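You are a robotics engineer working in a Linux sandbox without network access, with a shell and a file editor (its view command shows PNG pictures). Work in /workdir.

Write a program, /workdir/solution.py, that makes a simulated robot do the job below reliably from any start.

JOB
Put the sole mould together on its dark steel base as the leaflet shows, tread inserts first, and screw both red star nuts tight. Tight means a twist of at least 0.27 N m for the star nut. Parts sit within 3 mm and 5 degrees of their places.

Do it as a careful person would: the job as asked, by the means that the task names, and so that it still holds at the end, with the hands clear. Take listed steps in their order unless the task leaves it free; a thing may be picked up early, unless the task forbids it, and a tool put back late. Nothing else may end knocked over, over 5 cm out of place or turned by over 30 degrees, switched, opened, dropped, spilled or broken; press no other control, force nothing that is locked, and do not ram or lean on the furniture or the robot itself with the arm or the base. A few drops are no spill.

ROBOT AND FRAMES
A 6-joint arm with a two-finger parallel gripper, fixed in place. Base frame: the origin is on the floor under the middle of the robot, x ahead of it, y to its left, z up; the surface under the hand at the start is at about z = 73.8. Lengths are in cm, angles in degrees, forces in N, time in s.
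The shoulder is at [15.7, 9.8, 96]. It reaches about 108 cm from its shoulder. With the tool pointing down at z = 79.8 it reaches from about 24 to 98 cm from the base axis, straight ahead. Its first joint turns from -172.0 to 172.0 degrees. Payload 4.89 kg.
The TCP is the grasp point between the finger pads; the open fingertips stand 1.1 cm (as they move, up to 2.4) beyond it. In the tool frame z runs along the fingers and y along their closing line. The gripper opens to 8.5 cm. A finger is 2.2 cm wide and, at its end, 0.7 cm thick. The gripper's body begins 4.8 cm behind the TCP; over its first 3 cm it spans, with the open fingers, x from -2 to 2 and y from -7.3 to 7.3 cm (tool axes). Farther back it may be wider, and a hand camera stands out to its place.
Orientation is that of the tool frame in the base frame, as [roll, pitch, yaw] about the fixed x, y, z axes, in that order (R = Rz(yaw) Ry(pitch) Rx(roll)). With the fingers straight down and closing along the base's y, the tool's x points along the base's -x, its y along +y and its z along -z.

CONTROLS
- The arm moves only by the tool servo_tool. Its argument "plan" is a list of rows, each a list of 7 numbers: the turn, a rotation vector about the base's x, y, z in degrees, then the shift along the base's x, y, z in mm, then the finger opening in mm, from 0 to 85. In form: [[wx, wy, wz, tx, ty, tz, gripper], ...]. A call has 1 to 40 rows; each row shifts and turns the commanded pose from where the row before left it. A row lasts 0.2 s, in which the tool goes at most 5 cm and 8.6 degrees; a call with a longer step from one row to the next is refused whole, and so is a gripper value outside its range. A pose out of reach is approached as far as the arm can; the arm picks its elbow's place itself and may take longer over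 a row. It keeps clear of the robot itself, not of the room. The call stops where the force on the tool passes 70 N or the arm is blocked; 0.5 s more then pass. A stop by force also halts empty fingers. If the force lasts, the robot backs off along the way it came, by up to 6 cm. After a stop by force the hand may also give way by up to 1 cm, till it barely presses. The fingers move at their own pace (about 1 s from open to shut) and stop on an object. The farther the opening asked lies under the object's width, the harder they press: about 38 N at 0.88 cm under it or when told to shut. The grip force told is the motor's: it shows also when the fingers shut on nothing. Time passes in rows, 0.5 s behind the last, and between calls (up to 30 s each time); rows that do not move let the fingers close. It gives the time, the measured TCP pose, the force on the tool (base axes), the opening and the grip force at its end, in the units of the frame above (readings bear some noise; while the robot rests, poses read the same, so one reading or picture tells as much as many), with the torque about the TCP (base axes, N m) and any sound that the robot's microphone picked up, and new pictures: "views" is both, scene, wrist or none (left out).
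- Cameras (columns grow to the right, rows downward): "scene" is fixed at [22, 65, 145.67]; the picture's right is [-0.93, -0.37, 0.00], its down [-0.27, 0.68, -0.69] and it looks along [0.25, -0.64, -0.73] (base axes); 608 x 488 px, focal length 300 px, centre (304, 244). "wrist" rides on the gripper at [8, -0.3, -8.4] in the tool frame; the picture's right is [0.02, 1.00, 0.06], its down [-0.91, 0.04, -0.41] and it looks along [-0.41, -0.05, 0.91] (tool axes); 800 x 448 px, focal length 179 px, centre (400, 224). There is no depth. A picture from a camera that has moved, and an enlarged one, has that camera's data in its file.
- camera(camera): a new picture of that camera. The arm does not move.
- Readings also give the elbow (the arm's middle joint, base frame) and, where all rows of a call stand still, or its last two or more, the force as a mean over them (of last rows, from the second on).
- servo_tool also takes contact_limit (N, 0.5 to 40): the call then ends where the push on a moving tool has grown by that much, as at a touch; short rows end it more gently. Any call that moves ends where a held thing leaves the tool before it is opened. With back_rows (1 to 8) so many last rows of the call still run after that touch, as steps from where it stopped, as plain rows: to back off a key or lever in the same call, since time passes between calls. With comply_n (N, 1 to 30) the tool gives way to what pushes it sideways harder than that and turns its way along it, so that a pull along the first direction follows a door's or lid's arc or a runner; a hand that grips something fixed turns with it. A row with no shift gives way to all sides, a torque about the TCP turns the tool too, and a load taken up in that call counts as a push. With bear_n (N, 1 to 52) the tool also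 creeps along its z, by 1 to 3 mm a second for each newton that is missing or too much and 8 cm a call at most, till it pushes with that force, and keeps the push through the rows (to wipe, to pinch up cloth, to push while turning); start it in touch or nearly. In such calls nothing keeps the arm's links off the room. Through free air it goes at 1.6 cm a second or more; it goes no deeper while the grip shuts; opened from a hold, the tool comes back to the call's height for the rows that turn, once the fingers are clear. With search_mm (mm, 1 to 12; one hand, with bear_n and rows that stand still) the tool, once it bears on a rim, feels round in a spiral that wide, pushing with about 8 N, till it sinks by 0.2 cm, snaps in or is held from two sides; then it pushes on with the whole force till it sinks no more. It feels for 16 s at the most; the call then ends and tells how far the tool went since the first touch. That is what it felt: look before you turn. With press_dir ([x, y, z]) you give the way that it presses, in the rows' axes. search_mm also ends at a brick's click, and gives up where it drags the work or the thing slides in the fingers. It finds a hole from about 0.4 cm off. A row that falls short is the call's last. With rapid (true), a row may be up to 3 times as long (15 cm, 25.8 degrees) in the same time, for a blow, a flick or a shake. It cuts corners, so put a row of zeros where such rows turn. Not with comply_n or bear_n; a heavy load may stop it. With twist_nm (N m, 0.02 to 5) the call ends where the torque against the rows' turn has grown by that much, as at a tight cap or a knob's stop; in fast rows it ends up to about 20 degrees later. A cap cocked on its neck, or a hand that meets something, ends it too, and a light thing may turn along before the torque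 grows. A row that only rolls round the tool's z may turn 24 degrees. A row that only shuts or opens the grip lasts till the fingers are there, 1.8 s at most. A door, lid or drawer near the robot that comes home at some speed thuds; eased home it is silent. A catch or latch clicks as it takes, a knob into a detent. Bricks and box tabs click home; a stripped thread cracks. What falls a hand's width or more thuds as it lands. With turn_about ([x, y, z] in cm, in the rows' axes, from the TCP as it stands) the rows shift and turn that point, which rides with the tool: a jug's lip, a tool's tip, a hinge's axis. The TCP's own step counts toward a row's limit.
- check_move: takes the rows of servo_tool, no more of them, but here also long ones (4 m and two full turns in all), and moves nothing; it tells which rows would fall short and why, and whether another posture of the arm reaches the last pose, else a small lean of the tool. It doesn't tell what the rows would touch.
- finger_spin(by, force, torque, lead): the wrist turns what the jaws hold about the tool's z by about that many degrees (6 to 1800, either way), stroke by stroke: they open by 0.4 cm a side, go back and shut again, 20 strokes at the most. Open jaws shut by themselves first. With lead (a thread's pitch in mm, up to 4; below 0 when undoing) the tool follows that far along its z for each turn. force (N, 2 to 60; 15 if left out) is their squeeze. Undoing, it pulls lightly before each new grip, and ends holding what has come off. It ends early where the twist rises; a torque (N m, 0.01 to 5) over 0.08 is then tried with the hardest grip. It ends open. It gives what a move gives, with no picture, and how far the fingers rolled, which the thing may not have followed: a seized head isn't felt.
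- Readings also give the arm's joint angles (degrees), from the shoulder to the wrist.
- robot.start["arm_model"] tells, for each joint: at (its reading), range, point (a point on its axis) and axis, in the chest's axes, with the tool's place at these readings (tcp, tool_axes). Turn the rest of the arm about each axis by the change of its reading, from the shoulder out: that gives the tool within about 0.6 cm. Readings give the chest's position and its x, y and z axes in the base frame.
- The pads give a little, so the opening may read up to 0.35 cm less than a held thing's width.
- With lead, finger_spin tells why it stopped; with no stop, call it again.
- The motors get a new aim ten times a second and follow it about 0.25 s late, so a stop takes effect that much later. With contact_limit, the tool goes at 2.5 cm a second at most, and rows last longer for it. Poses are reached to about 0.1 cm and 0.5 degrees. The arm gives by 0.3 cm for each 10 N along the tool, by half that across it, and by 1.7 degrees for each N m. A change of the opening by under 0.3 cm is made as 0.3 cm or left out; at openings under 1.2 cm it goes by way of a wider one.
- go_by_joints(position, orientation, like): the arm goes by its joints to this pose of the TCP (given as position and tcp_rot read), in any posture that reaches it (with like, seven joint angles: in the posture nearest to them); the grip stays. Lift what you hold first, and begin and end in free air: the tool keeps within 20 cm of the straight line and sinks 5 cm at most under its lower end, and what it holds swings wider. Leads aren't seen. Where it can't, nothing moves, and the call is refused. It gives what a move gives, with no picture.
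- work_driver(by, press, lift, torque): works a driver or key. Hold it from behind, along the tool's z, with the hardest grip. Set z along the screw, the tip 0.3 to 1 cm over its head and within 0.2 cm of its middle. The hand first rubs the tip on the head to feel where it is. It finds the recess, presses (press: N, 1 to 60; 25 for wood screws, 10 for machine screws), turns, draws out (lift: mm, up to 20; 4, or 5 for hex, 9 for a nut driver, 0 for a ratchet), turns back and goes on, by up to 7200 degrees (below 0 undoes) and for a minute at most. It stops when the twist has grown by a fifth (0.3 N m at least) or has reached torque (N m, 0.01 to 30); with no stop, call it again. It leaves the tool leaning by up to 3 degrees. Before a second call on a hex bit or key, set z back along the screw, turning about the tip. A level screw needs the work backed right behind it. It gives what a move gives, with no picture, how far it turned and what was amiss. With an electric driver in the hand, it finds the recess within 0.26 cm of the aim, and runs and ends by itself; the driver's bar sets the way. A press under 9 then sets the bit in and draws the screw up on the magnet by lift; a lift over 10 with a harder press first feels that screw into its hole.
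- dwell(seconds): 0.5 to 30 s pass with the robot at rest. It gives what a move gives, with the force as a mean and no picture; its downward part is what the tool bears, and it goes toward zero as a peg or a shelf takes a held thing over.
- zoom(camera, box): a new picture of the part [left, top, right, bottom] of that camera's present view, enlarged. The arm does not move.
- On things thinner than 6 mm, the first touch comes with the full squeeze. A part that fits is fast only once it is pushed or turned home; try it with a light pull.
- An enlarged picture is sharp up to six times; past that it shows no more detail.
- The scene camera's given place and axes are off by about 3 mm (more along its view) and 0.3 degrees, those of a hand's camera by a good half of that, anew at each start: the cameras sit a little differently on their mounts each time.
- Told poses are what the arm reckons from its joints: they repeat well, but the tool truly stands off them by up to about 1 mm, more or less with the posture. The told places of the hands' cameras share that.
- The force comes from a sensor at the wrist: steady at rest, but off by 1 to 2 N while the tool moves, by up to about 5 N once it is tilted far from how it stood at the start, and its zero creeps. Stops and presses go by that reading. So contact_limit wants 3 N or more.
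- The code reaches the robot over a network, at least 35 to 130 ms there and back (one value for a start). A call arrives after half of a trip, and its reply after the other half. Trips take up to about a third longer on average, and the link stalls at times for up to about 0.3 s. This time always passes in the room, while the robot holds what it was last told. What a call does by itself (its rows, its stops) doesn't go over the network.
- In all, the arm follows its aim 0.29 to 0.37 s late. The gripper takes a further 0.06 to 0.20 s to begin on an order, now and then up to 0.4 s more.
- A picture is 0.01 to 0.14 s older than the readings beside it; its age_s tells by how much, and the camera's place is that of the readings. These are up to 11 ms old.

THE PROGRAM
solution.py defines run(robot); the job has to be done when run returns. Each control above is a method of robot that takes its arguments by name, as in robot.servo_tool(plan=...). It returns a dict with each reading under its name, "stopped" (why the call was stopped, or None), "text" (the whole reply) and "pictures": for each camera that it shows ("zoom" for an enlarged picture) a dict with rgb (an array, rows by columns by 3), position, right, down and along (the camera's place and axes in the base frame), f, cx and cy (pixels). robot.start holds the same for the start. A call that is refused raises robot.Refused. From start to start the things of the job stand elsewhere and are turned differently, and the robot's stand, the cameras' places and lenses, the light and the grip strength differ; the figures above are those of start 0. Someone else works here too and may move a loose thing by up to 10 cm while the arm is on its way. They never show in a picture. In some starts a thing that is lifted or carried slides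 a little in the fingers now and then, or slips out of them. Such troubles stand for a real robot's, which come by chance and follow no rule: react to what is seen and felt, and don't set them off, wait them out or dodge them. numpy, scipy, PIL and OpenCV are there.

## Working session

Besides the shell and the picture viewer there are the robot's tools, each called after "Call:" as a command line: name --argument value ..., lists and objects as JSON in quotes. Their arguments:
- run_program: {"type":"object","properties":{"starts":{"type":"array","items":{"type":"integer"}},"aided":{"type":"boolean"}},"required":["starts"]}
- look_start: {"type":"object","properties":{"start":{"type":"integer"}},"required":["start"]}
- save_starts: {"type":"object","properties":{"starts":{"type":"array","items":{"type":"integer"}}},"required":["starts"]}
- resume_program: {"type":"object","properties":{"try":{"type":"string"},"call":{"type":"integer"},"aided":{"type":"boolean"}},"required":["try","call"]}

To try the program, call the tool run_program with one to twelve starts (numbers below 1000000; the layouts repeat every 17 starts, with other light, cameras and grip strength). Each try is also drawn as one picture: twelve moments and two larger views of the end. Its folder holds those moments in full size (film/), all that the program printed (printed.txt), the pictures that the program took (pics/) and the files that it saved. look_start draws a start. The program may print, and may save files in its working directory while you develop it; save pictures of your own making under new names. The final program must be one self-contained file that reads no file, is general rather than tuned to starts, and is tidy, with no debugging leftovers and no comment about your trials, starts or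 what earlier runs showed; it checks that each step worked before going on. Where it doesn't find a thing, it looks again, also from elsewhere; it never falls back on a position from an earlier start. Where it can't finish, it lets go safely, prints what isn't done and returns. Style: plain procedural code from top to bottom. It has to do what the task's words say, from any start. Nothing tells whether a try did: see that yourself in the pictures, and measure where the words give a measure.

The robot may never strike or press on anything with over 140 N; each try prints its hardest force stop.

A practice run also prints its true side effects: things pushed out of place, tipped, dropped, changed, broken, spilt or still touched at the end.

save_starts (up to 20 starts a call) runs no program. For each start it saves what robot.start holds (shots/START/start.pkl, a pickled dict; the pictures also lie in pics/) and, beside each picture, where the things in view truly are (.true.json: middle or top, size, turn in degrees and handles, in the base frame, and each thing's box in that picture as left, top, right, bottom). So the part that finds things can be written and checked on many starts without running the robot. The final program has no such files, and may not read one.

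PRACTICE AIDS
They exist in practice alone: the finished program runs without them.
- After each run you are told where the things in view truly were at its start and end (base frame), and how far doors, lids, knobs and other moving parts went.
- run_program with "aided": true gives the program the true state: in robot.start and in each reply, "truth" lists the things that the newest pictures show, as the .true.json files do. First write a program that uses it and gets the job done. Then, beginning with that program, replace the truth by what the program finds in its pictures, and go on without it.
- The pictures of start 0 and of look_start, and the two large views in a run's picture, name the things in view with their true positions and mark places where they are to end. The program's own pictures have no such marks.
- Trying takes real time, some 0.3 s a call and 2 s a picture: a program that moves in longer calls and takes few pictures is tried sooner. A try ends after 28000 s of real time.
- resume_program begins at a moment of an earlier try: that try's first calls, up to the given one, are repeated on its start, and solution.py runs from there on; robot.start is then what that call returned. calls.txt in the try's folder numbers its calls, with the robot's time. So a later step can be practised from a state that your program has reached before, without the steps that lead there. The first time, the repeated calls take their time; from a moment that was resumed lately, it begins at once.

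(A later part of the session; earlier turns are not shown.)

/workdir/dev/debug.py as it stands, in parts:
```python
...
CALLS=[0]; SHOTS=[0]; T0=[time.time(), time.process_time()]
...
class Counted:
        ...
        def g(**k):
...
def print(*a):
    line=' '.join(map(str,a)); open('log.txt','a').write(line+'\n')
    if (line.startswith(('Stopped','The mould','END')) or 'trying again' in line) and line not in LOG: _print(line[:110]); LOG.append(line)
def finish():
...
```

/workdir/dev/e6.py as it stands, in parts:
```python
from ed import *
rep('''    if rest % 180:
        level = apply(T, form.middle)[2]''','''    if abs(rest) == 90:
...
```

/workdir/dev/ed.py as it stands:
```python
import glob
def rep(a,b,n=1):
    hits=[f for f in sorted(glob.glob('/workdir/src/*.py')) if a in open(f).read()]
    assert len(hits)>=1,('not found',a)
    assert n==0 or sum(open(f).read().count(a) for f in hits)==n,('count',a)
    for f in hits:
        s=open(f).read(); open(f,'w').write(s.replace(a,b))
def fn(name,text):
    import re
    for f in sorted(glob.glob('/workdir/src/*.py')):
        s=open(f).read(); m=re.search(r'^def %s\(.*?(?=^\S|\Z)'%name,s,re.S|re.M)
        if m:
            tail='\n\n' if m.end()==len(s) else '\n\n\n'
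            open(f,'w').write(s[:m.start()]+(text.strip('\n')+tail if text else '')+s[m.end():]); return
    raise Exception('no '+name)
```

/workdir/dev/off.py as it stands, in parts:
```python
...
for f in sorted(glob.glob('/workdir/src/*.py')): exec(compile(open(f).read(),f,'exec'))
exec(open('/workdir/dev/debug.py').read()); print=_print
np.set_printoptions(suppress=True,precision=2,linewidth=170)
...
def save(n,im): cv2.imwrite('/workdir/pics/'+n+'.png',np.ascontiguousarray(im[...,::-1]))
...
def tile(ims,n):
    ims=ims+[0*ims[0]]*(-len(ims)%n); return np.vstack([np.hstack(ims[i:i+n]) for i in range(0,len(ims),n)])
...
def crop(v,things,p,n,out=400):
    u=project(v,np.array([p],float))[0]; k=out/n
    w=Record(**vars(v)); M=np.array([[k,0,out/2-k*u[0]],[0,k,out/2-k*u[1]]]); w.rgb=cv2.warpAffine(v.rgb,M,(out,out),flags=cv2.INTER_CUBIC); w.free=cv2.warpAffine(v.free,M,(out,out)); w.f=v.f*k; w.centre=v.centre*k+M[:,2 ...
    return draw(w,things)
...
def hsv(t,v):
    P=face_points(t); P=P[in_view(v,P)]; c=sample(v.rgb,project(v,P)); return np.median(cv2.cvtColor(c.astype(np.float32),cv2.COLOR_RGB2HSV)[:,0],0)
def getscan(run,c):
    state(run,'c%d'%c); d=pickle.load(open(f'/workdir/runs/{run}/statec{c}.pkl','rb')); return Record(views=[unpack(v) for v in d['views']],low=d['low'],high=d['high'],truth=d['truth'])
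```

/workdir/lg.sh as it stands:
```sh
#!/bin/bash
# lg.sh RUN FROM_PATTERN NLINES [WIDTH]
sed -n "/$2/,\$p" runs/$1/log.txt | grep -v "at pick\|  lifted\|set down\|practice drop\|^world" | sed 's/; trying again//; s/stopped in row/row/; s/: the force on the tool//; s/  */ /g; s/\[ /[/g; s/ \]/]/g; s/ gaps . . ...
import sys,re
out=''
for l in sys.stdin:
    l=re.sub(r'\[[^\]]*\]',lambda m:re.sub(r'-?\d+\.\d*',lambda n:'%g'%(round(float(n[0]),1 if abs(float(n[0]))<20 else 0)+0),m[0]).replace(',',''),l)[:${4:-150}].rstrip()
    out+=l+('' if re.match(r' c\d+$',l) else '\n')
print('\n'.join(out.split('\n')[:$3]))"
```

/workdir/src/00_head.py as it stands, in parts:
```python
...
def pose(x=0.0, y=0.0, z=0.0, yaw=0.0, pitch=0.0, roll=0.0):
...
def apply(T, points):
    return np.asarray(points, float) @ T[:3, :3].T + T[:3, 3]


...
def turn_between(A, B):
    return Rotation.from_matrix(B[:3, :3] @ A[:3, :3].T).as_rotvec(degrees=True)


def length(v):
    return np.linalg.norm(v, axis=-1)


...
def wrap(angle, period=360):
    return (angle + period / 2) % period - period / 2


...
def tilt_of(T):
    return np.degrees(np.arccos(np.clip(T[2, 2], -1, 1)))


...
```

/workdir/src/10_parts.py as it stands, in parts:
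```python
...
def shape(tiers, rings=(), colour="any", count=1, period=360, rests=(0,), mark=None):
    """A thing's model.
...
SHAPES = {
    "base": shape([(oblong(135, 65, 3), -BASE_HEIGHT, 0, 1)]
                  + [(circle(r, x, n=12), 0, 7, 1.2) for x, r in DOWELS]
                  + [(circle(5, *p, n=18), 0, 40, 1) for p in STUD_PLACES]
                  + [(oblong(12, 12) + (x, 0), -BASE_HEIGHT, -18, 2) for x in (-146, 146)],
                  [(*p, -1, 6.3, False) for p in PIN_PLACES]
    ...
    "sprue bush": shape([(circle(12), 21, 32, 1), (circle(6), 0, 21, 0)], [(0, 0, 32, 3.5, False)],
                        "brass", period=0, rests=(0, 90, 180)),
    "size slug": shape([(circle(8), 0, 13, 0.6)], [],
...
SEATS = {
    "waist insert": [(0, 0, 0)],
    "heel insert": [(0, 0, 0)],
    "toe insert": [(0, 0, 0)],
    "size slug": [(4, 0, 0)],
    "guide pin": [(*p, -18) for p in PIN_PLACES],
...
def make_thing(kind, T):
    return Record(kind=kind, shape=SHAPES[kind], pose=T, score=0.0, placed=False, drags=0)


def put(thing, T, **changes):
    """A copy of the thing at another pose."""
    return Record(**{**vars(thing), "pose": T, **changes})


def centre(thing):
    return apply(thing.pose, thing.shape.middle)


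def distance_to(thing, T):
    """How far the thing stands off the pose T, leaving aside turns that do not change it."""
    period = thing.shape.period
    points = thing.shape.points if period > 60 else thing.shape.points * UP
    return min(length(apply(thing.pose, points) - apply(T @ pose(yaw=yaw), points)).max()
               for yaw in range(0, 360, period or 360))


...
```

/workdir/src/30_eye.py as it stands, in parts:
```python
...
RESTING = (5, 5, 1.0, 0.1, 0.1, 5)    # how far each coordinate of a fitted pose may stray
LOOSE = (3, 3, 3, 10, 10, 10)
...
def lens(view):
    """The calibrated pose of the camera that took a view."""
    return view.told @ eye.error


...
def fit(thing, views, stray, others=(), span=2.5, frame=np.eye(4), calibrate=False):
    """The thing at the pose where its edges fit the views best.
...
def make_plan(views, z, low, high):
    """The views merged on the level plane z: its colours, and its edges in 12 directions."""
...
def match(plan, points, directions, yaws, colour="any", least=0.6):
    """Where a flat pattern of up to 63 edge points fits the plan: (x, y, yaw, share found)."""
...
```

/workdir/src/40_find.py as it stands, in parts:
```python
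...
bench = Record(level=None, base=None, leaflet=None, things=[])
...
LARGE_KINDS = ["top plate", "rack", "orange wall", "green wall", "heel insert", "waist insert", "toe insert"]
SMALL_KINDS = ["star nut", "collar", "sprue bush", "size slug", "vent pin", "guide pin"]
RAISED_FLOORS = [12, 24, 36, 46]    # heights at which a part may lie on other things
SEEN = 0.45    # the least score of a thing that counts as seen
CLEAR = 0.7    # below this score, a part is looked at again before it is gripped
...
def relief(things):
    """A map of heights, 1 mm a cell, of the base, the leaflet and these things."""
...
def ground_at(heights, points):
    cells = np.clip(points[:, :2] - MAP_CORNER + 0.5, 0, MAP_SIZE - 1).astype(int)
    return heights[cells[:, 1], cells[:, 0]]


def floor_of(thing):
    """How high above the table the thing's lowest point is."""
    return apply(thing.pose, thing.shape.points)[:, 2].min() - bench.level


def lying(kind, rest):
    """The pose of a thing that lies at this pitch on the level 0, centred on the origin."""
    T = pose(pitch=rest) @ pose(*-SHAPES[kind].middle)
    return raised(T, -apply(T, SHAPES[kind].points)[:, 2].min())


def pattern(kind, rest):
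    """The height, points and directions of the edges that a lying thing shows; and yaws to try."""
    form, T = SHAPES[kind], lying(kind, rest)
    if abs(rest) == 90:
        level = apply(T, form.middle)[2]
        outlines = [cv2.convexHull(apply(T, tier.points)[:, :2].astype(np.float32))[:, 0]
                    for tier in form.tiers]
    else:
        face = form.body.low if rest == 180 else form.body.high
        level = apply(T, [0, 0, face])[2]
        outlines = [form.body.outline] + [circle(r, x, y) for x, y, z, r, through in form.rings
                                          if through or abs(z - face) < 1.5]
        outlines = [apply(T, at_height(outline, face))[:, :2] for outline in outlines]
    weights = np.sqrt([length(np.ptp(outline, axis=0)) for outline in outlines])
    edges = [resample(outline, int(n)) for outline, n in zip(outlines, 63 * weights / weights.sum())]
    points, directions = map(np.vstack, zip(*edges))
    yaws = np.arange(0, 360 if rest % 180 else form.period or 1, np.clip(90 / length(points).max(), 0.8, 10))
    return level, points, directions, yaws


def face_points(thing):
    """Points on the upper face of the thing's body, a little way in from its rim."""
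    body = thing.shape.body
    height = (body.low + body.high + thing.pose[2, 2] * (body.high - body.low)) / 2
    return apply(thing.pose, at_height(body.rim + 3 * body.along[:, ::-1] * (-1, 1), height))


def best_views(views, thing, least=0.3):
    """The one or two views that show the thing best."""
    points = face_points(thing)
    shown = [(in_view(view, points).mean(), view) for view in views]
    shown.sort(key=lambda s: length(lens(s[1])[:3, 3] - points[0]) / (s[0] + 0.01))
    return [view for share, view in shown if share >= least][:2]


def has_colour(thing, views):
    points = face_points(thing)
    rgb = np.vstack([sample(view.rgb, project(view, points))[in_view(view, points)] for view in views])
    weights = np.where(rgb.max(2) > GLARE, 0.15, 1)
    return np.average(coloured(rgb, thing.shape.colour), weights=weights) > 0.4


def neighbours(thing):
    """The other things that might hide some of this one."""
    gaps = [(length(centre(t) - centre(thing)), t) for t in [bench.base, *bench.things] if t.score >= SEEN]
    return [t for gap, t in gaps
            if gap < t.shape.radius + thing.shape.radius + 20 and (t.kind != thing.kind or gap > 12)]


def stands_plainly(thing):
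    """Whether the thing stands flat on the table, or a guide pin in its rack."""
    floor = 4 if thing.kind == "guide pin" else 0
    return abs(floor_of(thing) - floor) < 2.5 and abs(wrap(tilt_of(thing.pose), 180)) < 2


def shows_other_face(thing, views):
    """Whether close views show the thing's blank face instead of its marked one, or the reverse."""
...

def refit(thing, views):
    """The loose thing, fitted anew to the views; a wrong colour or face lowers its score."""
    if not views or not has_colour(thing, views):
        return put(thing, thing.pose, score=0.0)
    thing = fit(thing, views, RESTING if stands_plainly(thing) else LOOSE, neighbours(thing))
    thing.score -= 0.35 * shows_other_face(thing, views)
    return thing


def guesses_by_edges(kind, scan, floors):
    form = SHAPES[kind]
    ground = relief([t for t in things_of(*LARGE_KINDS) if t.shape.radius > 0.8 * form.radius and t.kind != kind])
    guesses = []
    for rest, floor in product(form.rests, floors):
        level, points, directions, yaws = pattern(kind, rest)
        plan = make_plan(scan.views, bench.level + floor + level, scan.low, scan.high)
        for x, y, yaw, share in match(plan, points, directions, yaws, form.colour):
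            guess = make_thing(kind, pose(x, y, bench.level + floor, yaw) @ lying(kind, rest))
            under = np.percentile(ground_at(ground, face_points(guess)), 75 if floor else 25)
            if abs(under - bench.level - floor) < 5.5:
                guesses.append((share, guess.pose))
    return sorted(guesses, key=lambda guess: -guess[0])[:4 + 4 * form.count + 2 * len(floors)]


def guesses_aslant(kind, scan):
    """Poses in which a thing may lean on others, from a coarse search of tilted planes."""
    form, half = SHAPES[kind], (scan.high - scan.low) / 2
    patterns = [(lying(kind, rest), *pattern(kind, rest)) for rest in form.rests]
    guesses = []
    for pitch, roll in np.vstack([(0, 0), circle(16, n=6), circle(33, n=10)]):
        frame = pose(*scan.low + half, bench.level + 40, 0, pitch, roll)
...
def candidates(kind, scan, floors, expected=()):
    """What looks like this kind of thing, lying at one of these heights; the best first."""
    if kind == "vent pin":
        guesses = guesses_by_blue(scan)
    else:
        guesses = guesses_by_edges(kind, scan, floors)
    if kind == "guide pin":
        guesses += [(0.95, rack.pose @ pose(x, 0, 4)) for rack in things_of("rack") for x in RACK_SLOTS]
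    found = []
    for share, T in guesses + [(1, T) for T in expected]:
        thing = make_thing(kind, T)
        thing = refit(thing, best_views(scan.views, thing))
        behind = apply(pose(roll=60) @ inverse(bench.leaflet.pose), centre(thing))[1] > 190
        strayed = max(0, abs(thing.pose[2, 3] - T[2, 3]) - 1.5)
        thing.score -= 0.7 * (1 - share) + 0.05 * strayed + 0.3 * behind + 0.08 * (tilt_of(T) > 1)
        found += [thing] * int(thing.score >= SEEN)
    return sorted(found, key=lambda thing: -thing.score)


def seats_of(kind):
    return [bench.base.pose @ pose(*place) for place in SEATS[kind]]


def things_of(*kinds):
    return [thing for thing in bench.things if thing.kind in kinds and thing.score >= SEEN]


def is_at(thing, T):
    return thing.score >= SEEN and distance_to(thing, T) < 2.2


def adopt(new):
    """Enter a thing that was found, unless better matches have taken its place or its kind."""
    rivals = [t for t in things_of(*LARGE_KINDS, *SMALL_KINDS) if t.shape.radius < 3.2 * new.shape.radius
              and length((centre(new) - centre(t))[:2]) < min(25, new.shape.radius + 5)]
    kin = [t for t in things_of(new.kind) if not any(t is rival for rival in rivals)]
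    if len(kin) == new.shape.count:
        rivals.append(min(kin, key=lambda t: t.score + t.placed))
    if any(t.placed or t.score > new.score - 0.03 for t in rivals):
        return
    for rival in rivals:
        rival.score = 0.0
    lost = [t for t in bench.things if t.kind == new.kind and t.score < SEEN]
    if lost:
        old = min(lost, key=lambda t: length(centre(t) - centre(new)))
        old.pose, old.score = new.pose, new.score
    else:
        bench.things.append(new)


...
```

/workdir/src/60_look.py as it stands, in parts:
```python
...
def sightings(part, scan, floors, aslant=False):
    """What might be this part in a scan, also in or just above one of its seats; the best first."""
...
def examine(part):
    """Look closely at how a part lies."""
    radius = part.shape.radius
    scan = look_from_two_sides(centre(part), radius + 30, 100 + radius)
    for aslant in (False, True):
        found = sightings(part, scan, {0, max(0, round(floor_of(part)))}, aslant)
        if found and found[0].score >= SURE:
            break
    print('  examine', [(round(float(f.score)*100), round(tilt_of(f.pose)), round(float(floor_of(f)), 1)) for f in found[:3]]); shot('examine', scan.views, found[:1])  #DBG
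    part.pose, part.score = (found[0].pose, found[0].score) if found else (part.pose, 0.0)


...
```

Call:
run_program --starts '[27,29,30,31,33]' --aided true

```text
start 27: the program ran to its end; ended at 1726 s after 767 calls; force stops 0; side effects: none; picture: runs/022_start27/film.png
truly, at the start (base frame, cm): toe tread insert middle [49.6, 4.6, 73.5], turned 162.0 degrees; waist tread insert middle [87.7, 51.0, 73.5], turned 40.0 degrees; heel tread insert middle [78.0, 0.0, 73.5], turned 98.0 degrees; copper size slug middle [57.2, 43.5, 73.7], turned -137.0 degrees; green dotted mould wall middle [79.0, -15.4, 73.7], turned 88.0 degrees; orange dotted mould wall middle [49.8, 25.2, 73.7], turned 82.0 degrees; mould top plate middle [50.7, -29.7, 74.2], turned -121.0 degrees; guide pin middle [78.8, 44.4, 75.9], turned -177.0 degrees; vent pin middle [65.5, 27.3, 74.1], turned -163.0 degrees; sprue bush middle [76.7, 10.8, 74.6], turned 73.0 degrees; clamp collar middle [56.0, -5.4, 73.5], turned 68.0 degrees; guide pin middle [86.9, -19.3, 75.9], turned -177.0 degrees; guide pin middle [87.1, -24.3, 75.9], turned -177.0 degrees; vent pin middle [86.0, 4.0, 74.1], turned -176.0 degrees; clamp collar middle [62.9, 25.8, 73.5], turned 142.0 degrees; star nut middle [58.7, 29.7, 74.1], turned -75.0 degrees
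truly, at the end (base frame, cm): green dotted mould wall middle [63.5, 4.1, 76.1], turned -87.0 degrees; orange dotted mould wall middle [69.1, 4.4, 76.1], turned -88.0 degrees; mould top plate middle [66.2, 4.2, 78.0], turned -87.0 degrees; guide pin middle [61.5, 11.0, 76.1], turned -99.0 degrees; guide pin middle [70.3, 11.4, 76.1], turned 168.0 degrees; vent pin middle [65.9, 9.4, 77.8], turned 96.0 degrees; sprue bush middle [66.2, 4.2, 78.7], turned 64.0 degrees; clamp collar middle [66.8, -6.9, 78.1], turned 134.0 degrees; guide pin middle [70.9, -2.6, 76.1], turned -166.0 degrees; guide pin middle [62.2, -3.0, 76.1], turned -163.0 degrees; vent pin middle [66.5, -1.0, 77.8], turned 129.0 degrees; star nut middle [65.7, 15.3, 79.6], turned 70.0 degrees; star nut middle [66.8, -6.9, 79.6], turned -131.0 degrees; mould leaflet middle [97.6, 5.7, 86.3], turned -87.0 degrees
waist insert: it could not be lifted; trying again
heel insert: it could not be lifted; trying again
heel insert: it is no longer where it was; trying again
guide pin: the arm was stopped on its way: practice drop; trying again
green wall: the arm was stopped on its way: practice drop; trying again
top plate: the arm was stopped on its way: practice drop; trying again
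collar: the arm was stopped on its way: practice drop; trying again
star nut: the arm was stopped on its way: practice drop; trying again
The mould is assembled and both star nuts are tight.
END calls 767 real 1286 cpu 231 MB 280

start 29: the program ran to its end; ended at 1604 s after 726 calls; force stops 0; side effects: none; picture: runs/022_start29/film.png
truly, at the start (base frame, cm): toe tread insert middle [79.2, 1.4, 73.5], turned 13.0 degrees; waist tread insert middle [89.3, 39.7, 73.5], turned -156.0 degrees; heel tread insert middle [69.8, 37.8, 73.5], turned -171.0 degrees; copper size slug middle [88.2, -38.2, 73.7], turned -48.0 degrees; green dotted mould wall middle [96.3, 24.2, 73.7], turned -113.0 degrees; orange dotted mould wall middle [66.2, -43.2, 73.7], turned -116.0 degrees; mould top plate middle [48.7, -45.8, 74.2], turned -110.0 degrees; guide pin middle [85.1, 29.3, 75.9], turned 174.0 degrees; guide pin middle [84.5, 24.4, 75.9], turned 174.0 degrees; vent pin middle [83.4, 7.0, 74.0], turned 59.0 degrees; sprue bush middle [50.2, 9.9, 74.6], turned 108.0 degrees; clamp collar middle [78.7, -13.1, 73.5], turned -16.0 degrees; guide pin middle [83.0, -34.8, 75.9], turned 174.0 degrees; guide pin middle [82.5, -39.8, 75.9], turned 174.0 degrees; vent pin middle [59.7, -28.1, 74.0], turned -121.0 degrees; clamp collar middle [61.2, 15.5, 73.5], turned -179.0 degrees
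truly, at the end (base frame, cm): green dotted mould wall middle [63.5, -8.0, 76.1], turned -96.0 degrees; orange dotted mould wall middle [69.2, -8.6, 76.1], turned -96.0 degrees; mould top plate middle [66.3, -8.3, 78.0], turned -96.0 degrees; guide pin middle [62.7, -0.9, 76.1], turned 144.0 degrees; guide pin middle [71.5, -1.9, 76.1], turned 51.0 degrees; vent pin middle [65.7, -13.5, 77.8], turned -45.0 degrees; sprue bush middle [66.3, -8.3, 78.7], turned 110.0 degrees; clamp collar middle [65.0, -19.4, 78.1], turned -37.0 degrees; guide pin middle [70.0, -15.8, 76.1], turned 174.0 degrees; guide pin middle [61.2, -14.8, 76.1], turned -172.0 degrees; vent pin middle [66.9, -3.1, 77.8], turned 169.0 degrees; clamp collar middle [67.6, 2.7, 78.1], turned 175.0 degrees; star nut middle [67.5, 2.7, 79.6], turned 122.0 degrees; star nut middle [65.1, -19.4, 79.6], turned 153.0 degrees; mould leaflet middle [95.9, -9.3, 86.3], turned -97.0 degrees
toe insert: the fingers did not close on it; trying again
guide pin: the arm was stopped on its way: practice drop; trying again
orange wall: the arm was stopped on its way: practice drop; trying again
top plate: the arm was stopped on its way: practice drop; trying again
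vent pin: the arm was stopped on its way: practice drop; trying again
star nut: the arm was stopped on its way: practice drop; trying again
The mould is assembled and both star nuts are tight.
END calls 726 real 1210 cpu 203 MB 271

start 30: the program ran to its end; ended at 694 s after 399 calls; force stops 0; side effects: none; picture: runs/022_start30/film.png
truly, at the start (base frame, cm): toe tread insert middle [38.4, 19.3, 73.6], turned -164.0 degrees; waist tread insert middle [50.6, 38.9, 73.6], turned -1.0 degrees; heel tread insert middle [74.2, -19.3, 73.6], turned 100.0 degrees; copper size slug middle [70.9, -13.2, 73.8], turned 84.0 degrees; green dotted mould wall middle [67.7, -41.1, 73.8], turned 74.0 degrees; orange dotted mould wall middle [56.1, 10.9, 73.8], turned -7.0 degrees; mould top plate middle [48.2, -27.0, 74.3], turned -39.0 degrees; guide pin middle [70.7, 32.7, 76.0], turned -177.0 degrees; guide pin middle [71.0, 27.7, 76.0], turned -177.0 degrees; vent pin middle [57.6, 41.7, 73.8], turned -103.0 degrees; sprue bush middle [50.7, 17.9, 74.7], turned 162.0 degrees; clamp collar middle [82.8, 18.0, 73.6], turned 103.0 degrees; vent pin middle [66.8, -26.4, 74.1], turned -11.0 degrees; clamp collar middle [65.1, 48.2, 73.6], turned 99.0 degrees; star nut middle [61.1, 33.7, 74.2], turned -124.0 degrees; star nut middle [54.5, 26.8, 74.2], turned 72.0 degrees
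truly, at the end (base frame, cm): toe tread insert middle [58.6, -13.2, 76.0], turned -87.0 degrees; waist tread insert middle [58.3, -7.9, 76.0], turned -87.0 degrees; heel tread insert middle [57.9, -2.1, 76.0], turned -89.0 degrees; copper size slug middle [58.3, -7.9, 76.2], turned 51.0 degrees; green dotted mould wall middle [55.5, -7.5, 76.2], turned -86.0 degrees; orange dotted mould wall middle [61.1, -7.3, 76.2], turned -86.0 degrees; mould top plate middle [40.1, -44.4, 74.3], turned -66.0 degrees; guide pin middle [53.5, -0.7, 76.2], turned 152.0 degrees; guide pin middle [62.3, -0.3, 76.2], turned 151.0 degrees; vent pin middle [57.6, 41.7, 73.8], turned -103.0 degrees; sprue bush middle [50.7, 17.9, 74.7], turned 162.0 degrees; clamp collar middle [82.8, 18.0, 73.6], turned 103.0 degrees; guide pin middle [63.0, -14.2, 76.2], turned -177.0 degrees; guide pin middle [54.3, -14.7, 76.2], turned -163.0 degrees; vent pin middle [66.8, -26.4, 74.1], turned -11.0 degrees; clamp collar middle [65.1, 48.2, 73.6], turned 99.0 degrees
heel insert: the arm was stopped on its way: practice drop; trying again
green wall: there is no room to grip it; trying again
green wall: it is no longer where it was; trying again
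Stopped: the green wall could not be put in its seat. Not done: green wall, top plate, vent pin, sprue bush, c
END calls 399 real 533 cpu 93 MB 269

start 31: the program ran to its end; ended at 934 s after 550 calls; force stops 0; side effects: wj mould vent0 on the floor; picture: runs/022_start31/film.png
truly, at the start (base frame, cm): toe tread insert middle [64.9, 42.1, 74.3], turned 88.0 degrees; waist tread insert middle [85.8, 28.3, 74.3], turned -13.0 degrees; heel tread insert middle [72.9, 1.3, 74.3], turned 137.0 degrees; copper size slug middle [43.1, 28.3, 74.5], turned 57.0 degrees; green dotted mould wall middle [41.9, 3.1, 74.6], turned -34.0 degrees; orange dotted mould wall middle [72.7, -43.2, 74.6], turned -111.0 degrees; mould top plate middle [45.5, -20.7, 75.1], turned -4.0 degrees; guide pin middle [73.2, 40.2, 76.8], turned -178.0 degrees; guide pin middle [73.4, 35.2, 76.8], turned -178.0 degrees; vent pin middle [49.1, 8.4, 74.9], turned 81.0 degrees; sprue bush middle [63.9, 36.5, 75.5], turned -3.0 degrees; clamp collar middle [64.6, 21.6, 74.3], turned 46.0 degrees; guide pin middle [80.7, -23.6, 76.8], turned -178.0 degrees; guide pin middle [80.9, -28.6, 76.8], turned -178.0 degrees; clamp collar middle [69.4, 10.1, 74.3], turned 22.0 degrees; star nut middle [75.7, 14.9, 74.9], turned -102.0 degrees
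truly, at the end (base frame, cm): green dotted mould wall middle [57.4, 0.1, 77.0], turned -87.0 degrees; mould top plate middle [60.3, 0.2, 78.9], turned -88.0 degrees; guide pin middle [55.6, 7.0, 77.0], turned 152.0 degrees; guide pin middle [64.4, 7.3, 77.0], turned 151.0 degrees; sprue bush middle [63.9, 36.5, 75.5], turned -3.0 degrees; clamp collar middle [64.6, 21.6, 74.3], turned 46.0 degrees; guide pin middle [64.9, -6.7, 77.0], turned 148.0 degrees; guide pin middle [56.2, -7.0, 77.0], turned -144.0 degrees; vent pin middle [73.4, -4.4, 74.9], turned -128.0 degrees; clamp collar middle [69.4, 10.1, 74.3], turned 22.0 degrees; star nut middle [75.7, 14.9, 74.9], turned -102.0 degrees; star nut middle [74.1, -9.5, 74.9], turned 158.0 degrees
waist insert: the arm was stopped on its way: stopped in row 6: the held thing left the tool; the commanded po
size slug: the arm was stopped on its way: practice drop; trying again
guide pin: the arm was stopped on its way: practice drop; trying again
green wall: the arm was stopped on its way: practice drop; trying again
Stopped: a vent pin was not found. Not done: vent pin, sprue bush, collar, star nut, tightening the nuts.
END calls 550 real 690 cpu 114 MB 272

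start 33: the program ran to its end; ended at 1046 s after 551 calls; force stops 0; side effects: none; picture: runs/022_start33/film.png
truly, at the start (base frame, cm): toe tread insert middle [43.0, 47.9, 73.9], turned 58.0 degrees; waist tread insert middle [67.0, -4.1, 73.9], turned -135.0 degrees; heel tread insert middle [57.4, 46.6, 73.9], turned 59.0 degrees; green dotted mould wall middle [54.6, 34.3, 74.1], turned 3.0 degrees; orange dotted mould wall middle [66.2, -33.5, 74.1], turned -91.0 degrees; mould top plate middle [45.5, -42.9, 74.6], turned -157.0 degrees; guide pin middle [70.9, 35.0, 76.3], turned 179.0 degrees; guide pin middle [70.8, 30.0, 76.3], turned 179.0 degrees; vent pin middle [71.4, 7.8, 74.4], turned 154.0 degrees; sprue bush middle [45.2, 19.2, 75.0], turned -95.0 degrees; clamp collar middle [44.6, 1.2, 73.9], turned 29.0 degrees; guide pin middle [75.0, -29.0, 76.3], turned 179.0 degrees; guide pin middle [74.9, -34.0, 76.3], turned 179.0 degrees; vent pin middle [71.2, -20.3, 74.4], turned 164.0 degrees; clamp collar middle [46.7, -22.1, 73.9], turned 63.0 degrees; star nut middle [81.6, 41.7, 74.5], turned -87.0 degrees
truly, at the end (base frame, cm): green dotted mould wall middle [52.9, -4.2, 76.5], turned -91.0 degrees; mould top plate middle [55.8, -4.2, 78.4], turned 89.0 degrees; guide pin middle [51.5, 2.8, 76.5], turned -108.0 degrees; guide pin middle [60.4, 2.6, 76.5], turned 145.0 degrees; vent pin middle [55.9, 0.9, 78.2], turned 78.0 degrees; sprue bush middle [44.1, 14.7, 74.4], turned -2.0 degrees; clamp collar middle [44.6, 1.2, 73.9], turned 29.0 degrees; guide pin middle [60.1, -11.3, 76.5], turned 145.0 degrees; guide pin middle [51.3, -11.2, 76.5], turned 179.0 degrees; vent pin middle [55.7, -9.4, 78.2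], turned 66.0 degrees; clamp collar middle [46.7, -22.1, 73.9], turned 63.0 degrees; star nut middle [81.6, 41.7, 74.5], turned -87.0 degrees; star nut middle [88.5, -35.5, 74.5], turned -73.0 degrees; mould leaflet middle [84.2, -2.3, 86.7], turned -91.0 degrees
heel insert: the arm was stopped on its way: stopped in row 14: the held thing left the tool; the commanded po
size slug: the arm was stopped on its way: practice drop; trying again
guide pin: the arm was stopped on its way: practice drop; trying again
guide pin: the arm was stopped on its way: stopped in row 12: the held thing left the tool; the commanded pose
sprue bush: the arm was stopped on its way: practice drop; trying again
Stopped: a sprue bush was not found. Not done: sprue bush, collar, star nut, tightening the nuts.
END calls 551 real 949 cpu 209 MB 286
```

```bash
cd /workdir && ./lg.sh 022_start27 "base" 34 | grep -v "^ over\|^ hold\|^ after"; echo; ./lg.sh 022_start29 "^toe insert" 8; echo; ./lg.sh 022_start30 "step 9" 12; echo; ./lg.sh 022_start31 "step 9" 22; echo;  ./lg.sh 022_start33 "^sprue" 20
```

```text
base 0.7988425113995089 [662 42 754] -87.22763515466072 [-2.4 -0.7 -2] [-0.2 0.3 -0.1]
 c35== step 0 calls 35 real 87 cpu 27 MB 273
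drag waist insert @ 35 [879 509 735] [881 510 765 24 -20 0] [19.1 -108 0]
 close look 0.9 [-0.2 -0.1 -0.1] [0 0 0.1]
 touched True [-0.1 0.4 -2.4] [-0.2 -0.8 1.6]
 dragged [21 -106 -2.7] [-0.5 2.5 19.2] None
 c49 c53 examine [(98 0 -0.3) (97 0 -0.2) (67 180 -0.4)]
waist insert @ 53 at [901 403 734] tilt 0 cost 11.1 pick [900 402 753 40 -10 0] put [661 38 777 -87 -10 0]
 close look 0.97 [0.1 -0.2 0.2] [0 0 0]
 gripped 55.2 of 51.5 87.5 [0.1 -0.6 1.2]
waist insert: it could not be lifted
 c68 c72 examine [(95 0 -0.2) (95 0 -0.2) (69 180 0.1)]
waist insert @ 72 at [906 408 734] tilt 0 cost 11.1 pick [904 407 753 38 -10 0] put [661 38 777 -87 -10 0]
 close look 0.97 [0.1 -0.2 0.3] [0 0 0]
 gripped 55.2 of 51.5 87.7 [-0.8 -0.4 2]
 down [661 38] 0.5 [0.6 0.5 0.7] [0 0 0] None 167.4
 c92 examine [(92 0 24) (92 0 24) (92 0 24)]
== step 1 calls 92 real 188 cpu 54 MB 273
heel insert @ 92 at [779 2.3 735] tilt 0 cost 5.3 pick [778 5.7 753 -83 0 0] put [660 90 777 93 0 0]
 close look 0.99 [0.1 0 0.2] [0 0 -0.3]
 gripped 44.0 of 43.3 88.0 [-0.5 -0.5 1]
heel insert: it could not be lifted
 c108 c112 examine [(96 0 0.2) (95 0 0.3) (49 180 0.1)]
heel insert @ 112 at [778 2.6 735] tilt 0 cost 5.3 pick [778 6.1 753 -82 0 0] put [660 90 777 93 0 0]
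 close look 0.0 [0 0 0] [0 0 0]
heel insert: it is no longer where it was
 c120 c124 examine [(95 0 0.2) (95 0 0.1) (48 180 -0.1)]
heel insert @ 124 at [835 -13.9 735] tilt 0 cost 7.0 pick [835 -16.6 751 7.7 0 0] put [680 -360 751 -41 0 0]
 close look 0.97 [-0.4 -0.2 0.5] [0 0 0.5]
 gripped 55.2 of 54.4 80.4 [-0.5 0.1 1.7]

toe insert @ 83 at [789 14.3 735] tilt 0 cost 7.6 pick [782 12.1 751 13 0 0] put [659 -131 775 -96 0 0]
 close look 0.94 [-0.5 -0.4 0.5] [0 0 0.1]
 gripped 47.2 of 57.3 0.3 [-0.4 0.2 1.3]
toe insert: the fingers did not close on it
 c97 c101 examine [(87 1 0.5) (86 1 0.7) (80 0 0.7)]
toe insert @ 101 at [771 -83 736] tilt 1 cost 8.5 pick [774 -84 754 -77 0 0] put [510 340 753 23 -0.4 0.9]
 close look 0.86 [-0.1 0.2 0] [0 0 0.1]
 gripped 47.2 of 46.9 78.9 [0.1 -0.3 -0.1]

== step 9 calls 291 real 369 cpu 45 MB 269
green wall @ 291 at [685 -413 738] tilt 0 cost 7.4 pick [689 -417 759 -106 0 0] put [542 -72 783 93 0 0]
 close look 0.97 [0 -0.5 -0.6] [0 0 -0.1]
 gripped 30.8 of 29.8 38.4 [-0.3 0.7 0.9]
 hold 0.91 [-0.2 0.1 0] [0 -0.1 0.1] 30.8
 over [542 -71] [0.1 0.1 34] [0.1 0.2 0.4] drop 5.0 [-0.5 0.6 -1.3] 508.2
 down [542 -71] -0.6 [-0.5 0.9 -1.4] [-0.1 -0.1 0] None 512.1
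 after 0.94 [0.1 0.7 0] [0 0 0.6]
 c315 examine [(92 4 23) (83 5 22) (83 5 22)]
top plate @ 315 at [482 -269 735] tilt 0 cost 2.3 pick [482 -269 762 -39 0 0] put [402 -444 762 -66 0 0]
 close look 0.93 [0 0 0] [0 0 0]
 gripped 28.1 of 28.0 38.5 [1.1 -0.7 0.6]

== step 9 calls 374 real 497 cpu 76 MB 272
green wall @ 374 at [413 24 746] tilt 0 cost 5.6 pick [409 23 767 -34 0 0] put [561 3.7 792 -88 0 0]
 close look 0.89 [0.6 0.1 -0.2] [0 0 0.1]
 gripped 30.4 of 29.8 63.3 [0.7 0.1 -0.6]
 DROP 8 of 11
 c395 c399 examine [(87 0 0) (87 0 -0.1) (62 0 0)]
green wall @ 399 at [484 -10.1 746] tilt 0 cost 6.0 pick [479 -7.7 768 -83 0 0] put [561 3.7 792 -88 0 0]
 close look 0.86 [0.2 -0.1 -0.2] [0 0 0]
 gripped 30.8 of 29.8 65.3 [-0.1 -0.1 -0.5]
 hold 0.92 [-0.2 -0.2 0.3] [0 -0.5 0.2] 30.4
 over [562 3.7] [0 -0.2 35] [-0.1 0 0.1] drop 5.3 [0.3 0.4 -3.3] 731.4
 down [562 3.7] -0.7 [0.1 0.1 -2.7] [0 0 0] None 735.5
 after 0.9 [-0.6 0.3 0] [0 0 0.6]
 c423 examine [(96 2 23) (96 2 23) (95 2 23)]
top plate @ 423 at [455 -207 744] tilt 0 cost 2.6 pick [455 -207 771 -3.8 0 0] put [439 -406 771 -61 0 0]
 close look 0.92 [0 0 0] [0 0 0]
 gripped 28.0 of 28.0 63.0 [-1.4 0.3 3.2]
 DROP 5 of 10
 c441 examine [(92 1 24) (91 1 24) (85 1 24)]
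 c445 inspect waist insert 0.95 [0.3 -0.1 0.2]
 inspect heel insert 0.99 [-0.4 -0.4 0.9]
 inspect toe insert 0.98 [-0.3 0.3 0.8]

sprue bush @ 466 at [452 191 761] tilt 0 cost 3.2 pick [452 191 779 15.2 0 0] put [558 -43 820 -15.6 0 0]
 close look 0.99 [-0.6 0.6 -0.1] [0 0 -0.1]
 gripped 24.0 of 23.9 54.1 [0.6 -1.2 -0.7]
 DROP 7 of 12
 c483 c487 c508 c529 c550Stopped: a sprue bush was not found. Not done: sprue bush, collar, star nut, tightening the nuts.
END calls 551 real 949 cpu 209 MB 286
```

```bash
cd /workdir/dev && grep -n "lifted\|!!\|set down" ../runs/022_start27/log.txt | head -8; cat > t31.py <<'EOF'
from off import *
ims=[]
sc=getscan('022_start33',483); p=np.array([443,147,744.])
P=[t for t in bench.things if t.kind=='sprue bush'][0]
for v in sc.views: ims.append(crop(v,[],p,int(v.f/length(lens(v)[:3,3]-p)*70),400))
print(sc.low,sc.high,[(round(float(s),2),centre(make_thing(P.kind,T)),round(tilt_of(T))) for s,T in guesses_by_edges(P.kind,sc,[0])][:4])
for s,T in guesses_by_edges(P.kind,sc,[0])[:2]:
    t=make_thing(P.kind,T); f=fit(t,sc.views,LOOSE); print(has_colour(t,sc.views),[hsv(t,v) for v in sc.views],f.score,tilt_of(f.pose))
ims.append(crop(v,[f],p,int(v.f/length(lens(v)[:3,3]-p)*70),400))
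sc=getscan('022_start30',315); P=[t for t in bench.things if t.kind=='green wall'][0]; S=seats_of(P.kind)[0]
print(distance_to(P,S))
F=sightings(P,sc,{0,24}); print([(round(f.score,2),turn_between(S,f.pose)@S[:3,:3],centre(f)-centre(put(f,S))) for f in F[:3]])
save('t',np.vstack([tile(ims,3),tile([crop(v,F[:1],centre(P),int(v.f/length(lens(v)[:3,3]-centre(P))*230),600) for v in sc.views],2)[150:450]]))
EOF
python t31.py
```

```text
16:  set down False 41.3 [900.3 401.9 783.5] 129.1 61
17:waist insert: it could not be lifted; trying again
25:  lifted 55.2 [-0.5, -0.1, -2.4] [0.01, -0.07, -0.01]
37:  set down False 33.3 [778.3   5.6 774.4] 194.9 101
38:heel insert: it could not be lifted; trying again
52:  lifted 55.2 [-0.4, 0.3, -2.3] [-0.05, -0.06, -0.01]
60:  lifted 44.0 [-0.1, 0.0, -1.6] [0.0, -0.03, -0.03]
72:  lifted 58.9 [-0.3, -0.5, -2.2] [0.06, -0.05, -0.01]
[ 419.33 -143.16] [673.33 110.84] [(0.92, array([450.83,  18.34, 760.98]), 0), (0.79, array([446.83,  12.34, 739.98]), 180), (0.7, array([450.83,  14.34, 739.98]), 180), (0.66, array([440.83,  12.34, 739.98]), 180)]
False [array([ 32.57,   0.41, 162.  ], dtype=float32), array([ 22.86,   0.18, 119.  ], dtype=float32)] 0.45652173913043476 4.532361113037886
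False [array([ 23.33,   0.18, 105.  ], dtype=float32), array([ 21.82,   0.18, 119.  ], dtype=float32)] 0.3838383838383838 176.13556961528582
1.5920946977921833
[(np.float64(0.92), array([4.39, 0.09, 0.62]), array([0.63, 0.63, 0.49])), (np.float64(0.83), array([ 5.11, -0.12,  0.59]), array([0.79, 0.66, 0.11])), (np.float64(0.83), array([ 5.12, -0.11,  0.59]), array([0.79, 0.66, 0.1 ]))]
```

View /workdir/pics/t.png

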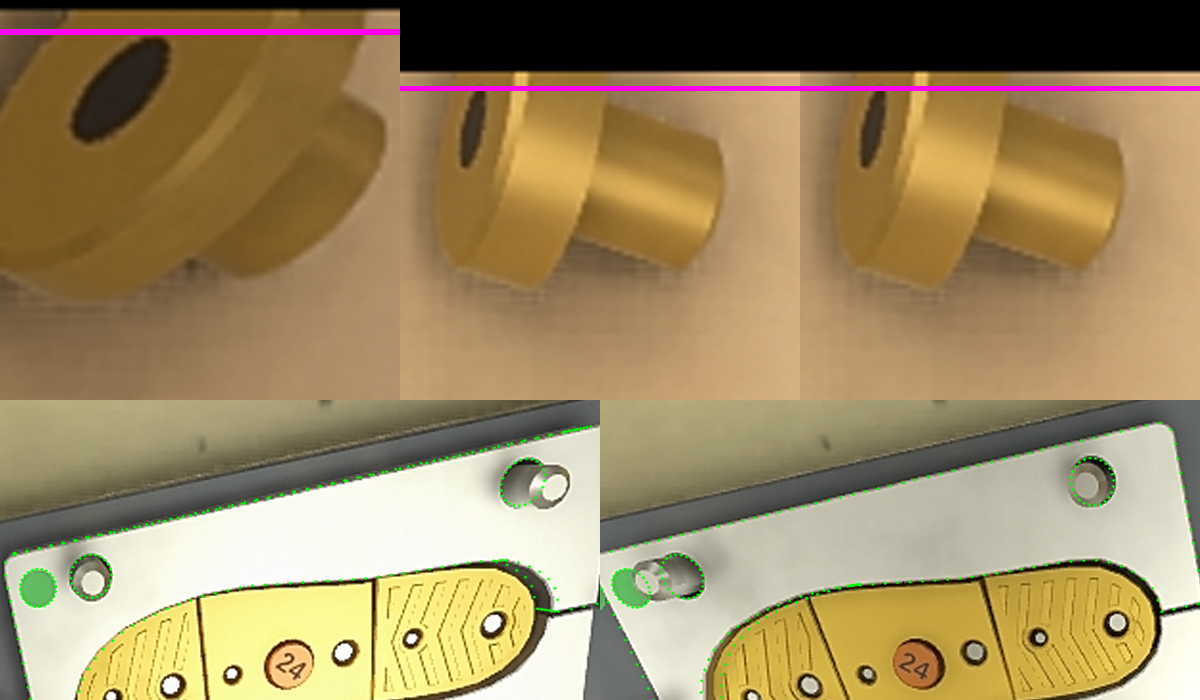

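```bash
cd /workdir/dev && cat > t32.py <<'EOF'
from off import *
ims=[]
for c in (487,508,529,550):
    sc=getscan('022_start33',c); p=np.array([443,147,744.]); k='sprue bush'
    vs=best_views(sc.views,make_thing(k,pose(*p)@pose(z=-25)))
    G=guesses_by_edges(k,sc,[0]); print(c,[round(float(s),2) for s,T in G])
    for s,T in G:
        t=make_thing(k,T)
        if length((centre(t)-p)[:2])<25:
            f=fit(t,vs,LOOSE); print('   ',round(float(s),2),round(tilt_of(T)),centre(t),has_colour(t,vs),[hsv(t,v) for v in vs],round(f.score,2),round(tilt_of(f.pose)))
    lv,pts,d,y=pattern(k,90); pl=make_plan(sc.views,bench.level+lv,p[:2]-40,p[:2]+40); print('  local',np.array(match(pl,pts,d,y,'any',.3)[:2]))
    for v in (vs*2)[:2]: ims.append(crop(v,[],p,int(v.f/length(lens(v)[:3,3]-p)*70),300))
save('t',tile(ims,4))
EOF
python t32.py
```

```text
487 [0.88, 0.78, 0.75, 0.71, 0.7, 0.69, 0.69, 0.67, 0.66, 0.66]
  local [[436.5  132.5  252.99   0.65]
 [442.5  132.5  262.97   0.62]]
508 [1.0, 0.99, 0.89, 0.88, 0.88, 0.88, 0.79, 0.79, 0.79, 0.77]
    0.88 180 [439.5  137.5  739.98] True [array([ 37.2 ,   0.68, 138.  ], dtype=float32), array([ 36.87,   0.52, 148.  ], dtype=float32)] 0.53 178
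  local [[436.5  132.5  256.32   0.79]
 [432.5  130.5  256.32   0.67]]
529 [0.94, 0.9, 0.84, 0.83, 0.83, 0.8, 0.76, 0.75, 0.74, 0.73]
    0.83 90 [439.5  137.5  746.41] True [array([ 38.33,   0.66, 158.  ], dtype=float32), array([ 37.26,   0.68, 136.  ], dtype=float32)] 0.77 76
    0.76 90 [433.5  137.5  746.41] True [array([ 37.71,   0.57, 142.  ], dtype=float32), array([ 36.88,   0.67, 132.  ], dtype=float32)] 0.7 78
  local [[438.5  136.5  262.97   0.88]
 [432.5  138.5  259.64   0.77]]
550 [1.0, 0.98, 0.96, 0.94, 0.92, 0.84, 0.8, 0.77, 0.77, 0.77]
    0.94 180 [439.5  137.5  739.98] True [array([ 37.26,   0.68, 133.  ], dtype=float32), array([ 36.71,   0.55, 148.  ], dtype=float32)] 0.54 178
    0.8 90 [437.5  133.5  746.41] True [array([ 37.02,   0.71, 132.  ], dtype=float32), array([ 36.46,   0.63, 134.  ], dtype=float32)] 0.73 81
    0.77 0 [433.5  125.5  760.98] True [array([ 36.26,   0.63, 143.  ], dtype=float32), array([ 32.8 ,   0.41, 182.  ], dtype=float32)] 0.28 6
  local [[436.5  132.5  256.32   0.78]
 [430.5  134.5  259.64   0.7 ]]
```

View /workdir/pics/t.png

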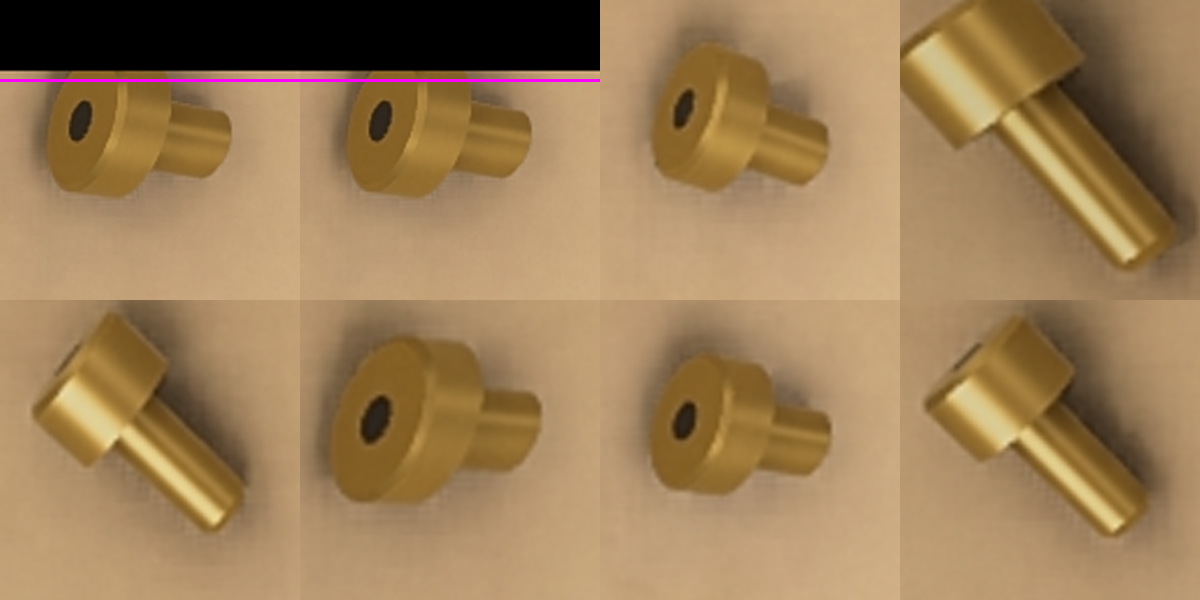

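```bash
cd /workdir/dev && python - <<'EOF'
from ed import *
rep('''"brass", period=0, rests=(0, 90, 180)),''','''"brass", period=0, rests=(0, 74, 90, 180)),''')
rep('    if abs(rest) == 90:','    if rest % 180:')
rep('''        thing = make_thing(kind, T)
        thing = refit(thing, best_views(scan.views, thing))
''','''        guess = make_thing(kind, T)
        thing = refit(guess, best_views(scan.views, guess))
''')
rep('abs(thing.pose[2, 3] - T[2, 3]) - 1.5','abs(floor_of(thing) - floor_of(guess)) - 1.5')
rep('''        found += [thing] * int(thing.score >= SEEN)''','''        found += [thing] * int(thing.score >= FAINT)''')
rep('''SEEN = 0.45 ''','''FAINT = 0.3    # the least score of a match that is worth a closer look
SEEN = 0.45 ''')
rep('''    if any(t.placed or t.score > new.score - 0.03 for t in rivals):''','''    if new.score < SEEN or any(t.placed or t.score > new.score - 0.03 for t in rivals):''')
rep('''    part.pose, part.score = (found[0].pose, found[0].score) if found else (part.pose, 0.0)''','''    part.score = found[0].score if found else 0.0
    part.pose = found[0].pose if part.score >= SEEN else part.pose''')
fn('refit','''
def refit(thing, views):
    """The loose thing, fitted anew to the views; a wrong colour or face lowers its score."""
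    if not views or not has_colour(thing, views):
        return put(thing, thing.pose, score=0.0)
    level = abs(wrap(tilt_of(thing.pose), 180)) < 2
    best = fit(thing, views, RESTING if level else LOOSE, neighbours(thing))
    if level and not stands_plainly(thing):
        tilted = fit(thing, views, LOOSE, neighbours(thing))
        best = tilted if tilted.score > best.score + 0.07 else best
    best.score -= 0.35 * shows_other_face(best, views)
    return best
''')
fn('guesses_by_edges','''
def guesses_by_edges(kind, scan, floors):
    """Where the edges of a thing that rests at one of these heights show: (share found, pose)."""
    form = SHAPES[kind]
    ground = relief([t for t in things_of(*LARGE_KINDS) if t.shape.radius > 0.8 * form.radius and t.kind != kind])
    known = [t for t in things_of(*SMALL_KINDS) if t.score >= 0.85 and t.kind != kind]
    guesses = []
    for rest in form.rests:
        level, points, directions, yaws = pattern(kind, rest)
        places = []
        for floor in floors:
            plan = make_plan(scan.views, bench.level + floor + level, scan.low, scan.high)
            for x, y, yaw, share in match(plan, points, directions, yaws, form.colour):
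                guess = make_thing(kind, pose(x, y, bench.level + floor, yaw) @ lying(kind, rest))
                under = np.percentile(ground_at(ground, face_points(guess)), 75 if floor else 25)
                taken = any(length(centre(t)[:2] - (x, y)) < t.shape.radius for t in known)
                if abs(under - bench.level - floor) < 5.5 and not (taken and kind in SMALL_KINDS):
                    places.append((share, guess.pose))
        guesses += sorted(places, key=lambda place: -place[0])[:2 + 4 * form.count + len(floors)]
    return guesses
''')
fn('is_at','''
def is_at(thing, T):
    near = length(centre(thing) - centre(put(thing, T))) < 2.2
    return thing.score >= SEEN and near and distance_to(thing, T) < 2.2 + thing.shape.radius / 70
''')
EOF
python - <<'EOF'
s=open('/workdir/dev/debug.py').read()
s=s.replace('<3000','<6500')
s+='''
_install=install
def install(kind,seat):
    try: _install(kind,seat)
    except Trouble as e:
        if 'DROPS' not in globals() or kind not in ('vent pin','sprue bush','size slug','guide pin'): raise
        print('Stopped FAILED',kind,e,'calls',CALLS[0])
        p=min([t for t in bench.things if t.kind==kind and not t.placed],key=lambda t:t.score); p.pose,p.score,p.placed,p.fake=seat,1,True,1
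_inspect=inspect
def inspect(parts): return _inspect([p for p in parts if not hasattr(p,'fake')])
'''
s=s.replace("or 'trying again' in line)","or 'trying again' in line and 'practice drop' not in line)")
open('/workdir/dev/debug.py','w').write(s)
EOF
cat > t33.py <<'EOF'
from off import *
for a in sys.argv[1:]:
    run,c,kind=a.split(':'); kind=[k for k in SEATS if kind in k][0]
    sc=getscan(run,int(c)); P=min([t for t in bench.things if t.kind==kind and not t.placed],key=lambda t:t.score if (sc.high-sc.low)[0]>200 else length(centre(t)[:2]-(sc.low+sc.high)/2)); t0=time.time()
    F=sightings(P,sc,[0]+RAISED_FLOORS); G=[]
    for f in F:
        if all(distance_to(f,g.pose)>5 for g in G): G.append(f)
    print(a,round(time.time()-t0),[(round(float(f.score),2),round(tilt_of(f.pose)),round(floor_of(f)),centre(f)[:2].round().tolist()) for f in G[:4]],[bool(is_at(f,S)) for f in G[:1] for S in seats_of(kind)])
EOF
python t33.py 022_start33:{487,508,529,550}:bush 022_start30:315:green 022_start31:423:green
```

```text
022_start33:487:bush 1 [] []
022_start33:508:bush 10 [(0.53, 72, -3, [438.0, 137.0]), (0.4, 180, 0, [438.0, 138.0]), (0.37, 77, 1, [438.0, 136.0]), (0.33, 82, -1, [573.0, 100.0])] [False]
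022_start33:529:bush 10 [(0.58, 76, -1, [437.0, 137.0])] [False]
022_start33:550:bush 10 [(0.55, 71, -2, [438.0, 137.0]), (0.43, 180, 0, [439.0, 139.0])] [False]
022_start30:315:green 2 [(0.91, 5, 22, [547.0, -74.0]), (0.56, 4, 26, [547.0, -74.0]), (0.47, 5, 55, [545.0, -75.0]), (0.41, 3, 29, [547.0, -74.0])] [False]
022_start31:423:green 2 [(0.96, 0, 24, [565.0, 1.0]), (0.69, 0, 31, [565.0, 1.0]), (0.64, 0, 39, [565.0, 2.0]), (0.41, 0, 51, [565.0, 2.0])] [True]
```

```bash
cd /workdir/dev && cat > t31.py <<'EOF'
from off import *
ims=[]
sc=getscan('022_start33',550); P=[t for t in bench.things if t.kind=='sprue bush'][0]
F=sightings(P,sc,[0]); f=F[0]; p=centre(f); vs=best_views(sc.views,f); g=fit(f,vs,(9,9,9,20,20,20),span=4); print(g.score,tilt_of(g.pose),floor_of(g),fit(f,vs,LOOSE).score,[t for t in sc.truth if 'bush' in t['name']])
for v in vs: ims.append(crop(v,[g],p,int(v.f/length(lens(v)[:3,3]-p)*80),400))
sc=getscan('022_start30',315); P=[t for t in bench.things if t.kind=='green wall'][0]; S=seats_of(P.kind)[0]
g=fit(P,sc.views,RESTING,neighbours(P)); print(g.score,floor_of(g),turn_between(S,g.pose)@S[:3,:3],[fit(P,[v],RESTING,neighbours(P)).score for v in sc.views],[t for t in sc.truth if 'wall' in t['name']])
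for v in sc.views:
  for x in(-75,75):
    p=apply(S,[x,-30,10]); ims.append(crop(v,[g],p,int(v.f/length(lens(v)[:3,3]-p)*90),400))
save('t',tile(ims,3))
EOF
python t31.py
```

```text
0.8309859154929577 71.19475265992928 -1.98495834649475 0.8298611111111112 [{'name': 'sprue bush', 'centre': [44.1, 14.7, 74.4], 'size': [2.4, 2.4, 3.2], 'yaw': -2.0, 'tilt': 73, 'foot_top_z': [72.4, 76.5]}]
0.8408071748878924 23.78486167369317 [0.   0.   0.58] [np.float64(0.752851711026616), np.float64(0.9891891891891892)] [{'name': 'green dotted mould wall', 'centre': [55.5, -7.5, 76.2], 'size': [19.6, 5.5, 1.4], 'yaw': -86.0, 'tilt': 0, 'foot_top_z': [75.5, 76.9]}, {'name': 'orange dotted mould wall', 'centre': [61.1, -7.3, 76.2], 'size': [19.6, 5.5, 1.4], 'yaw': -86.0, 'tilt': 0, 'foot_top_z': [75.5, 76.9]}]
```

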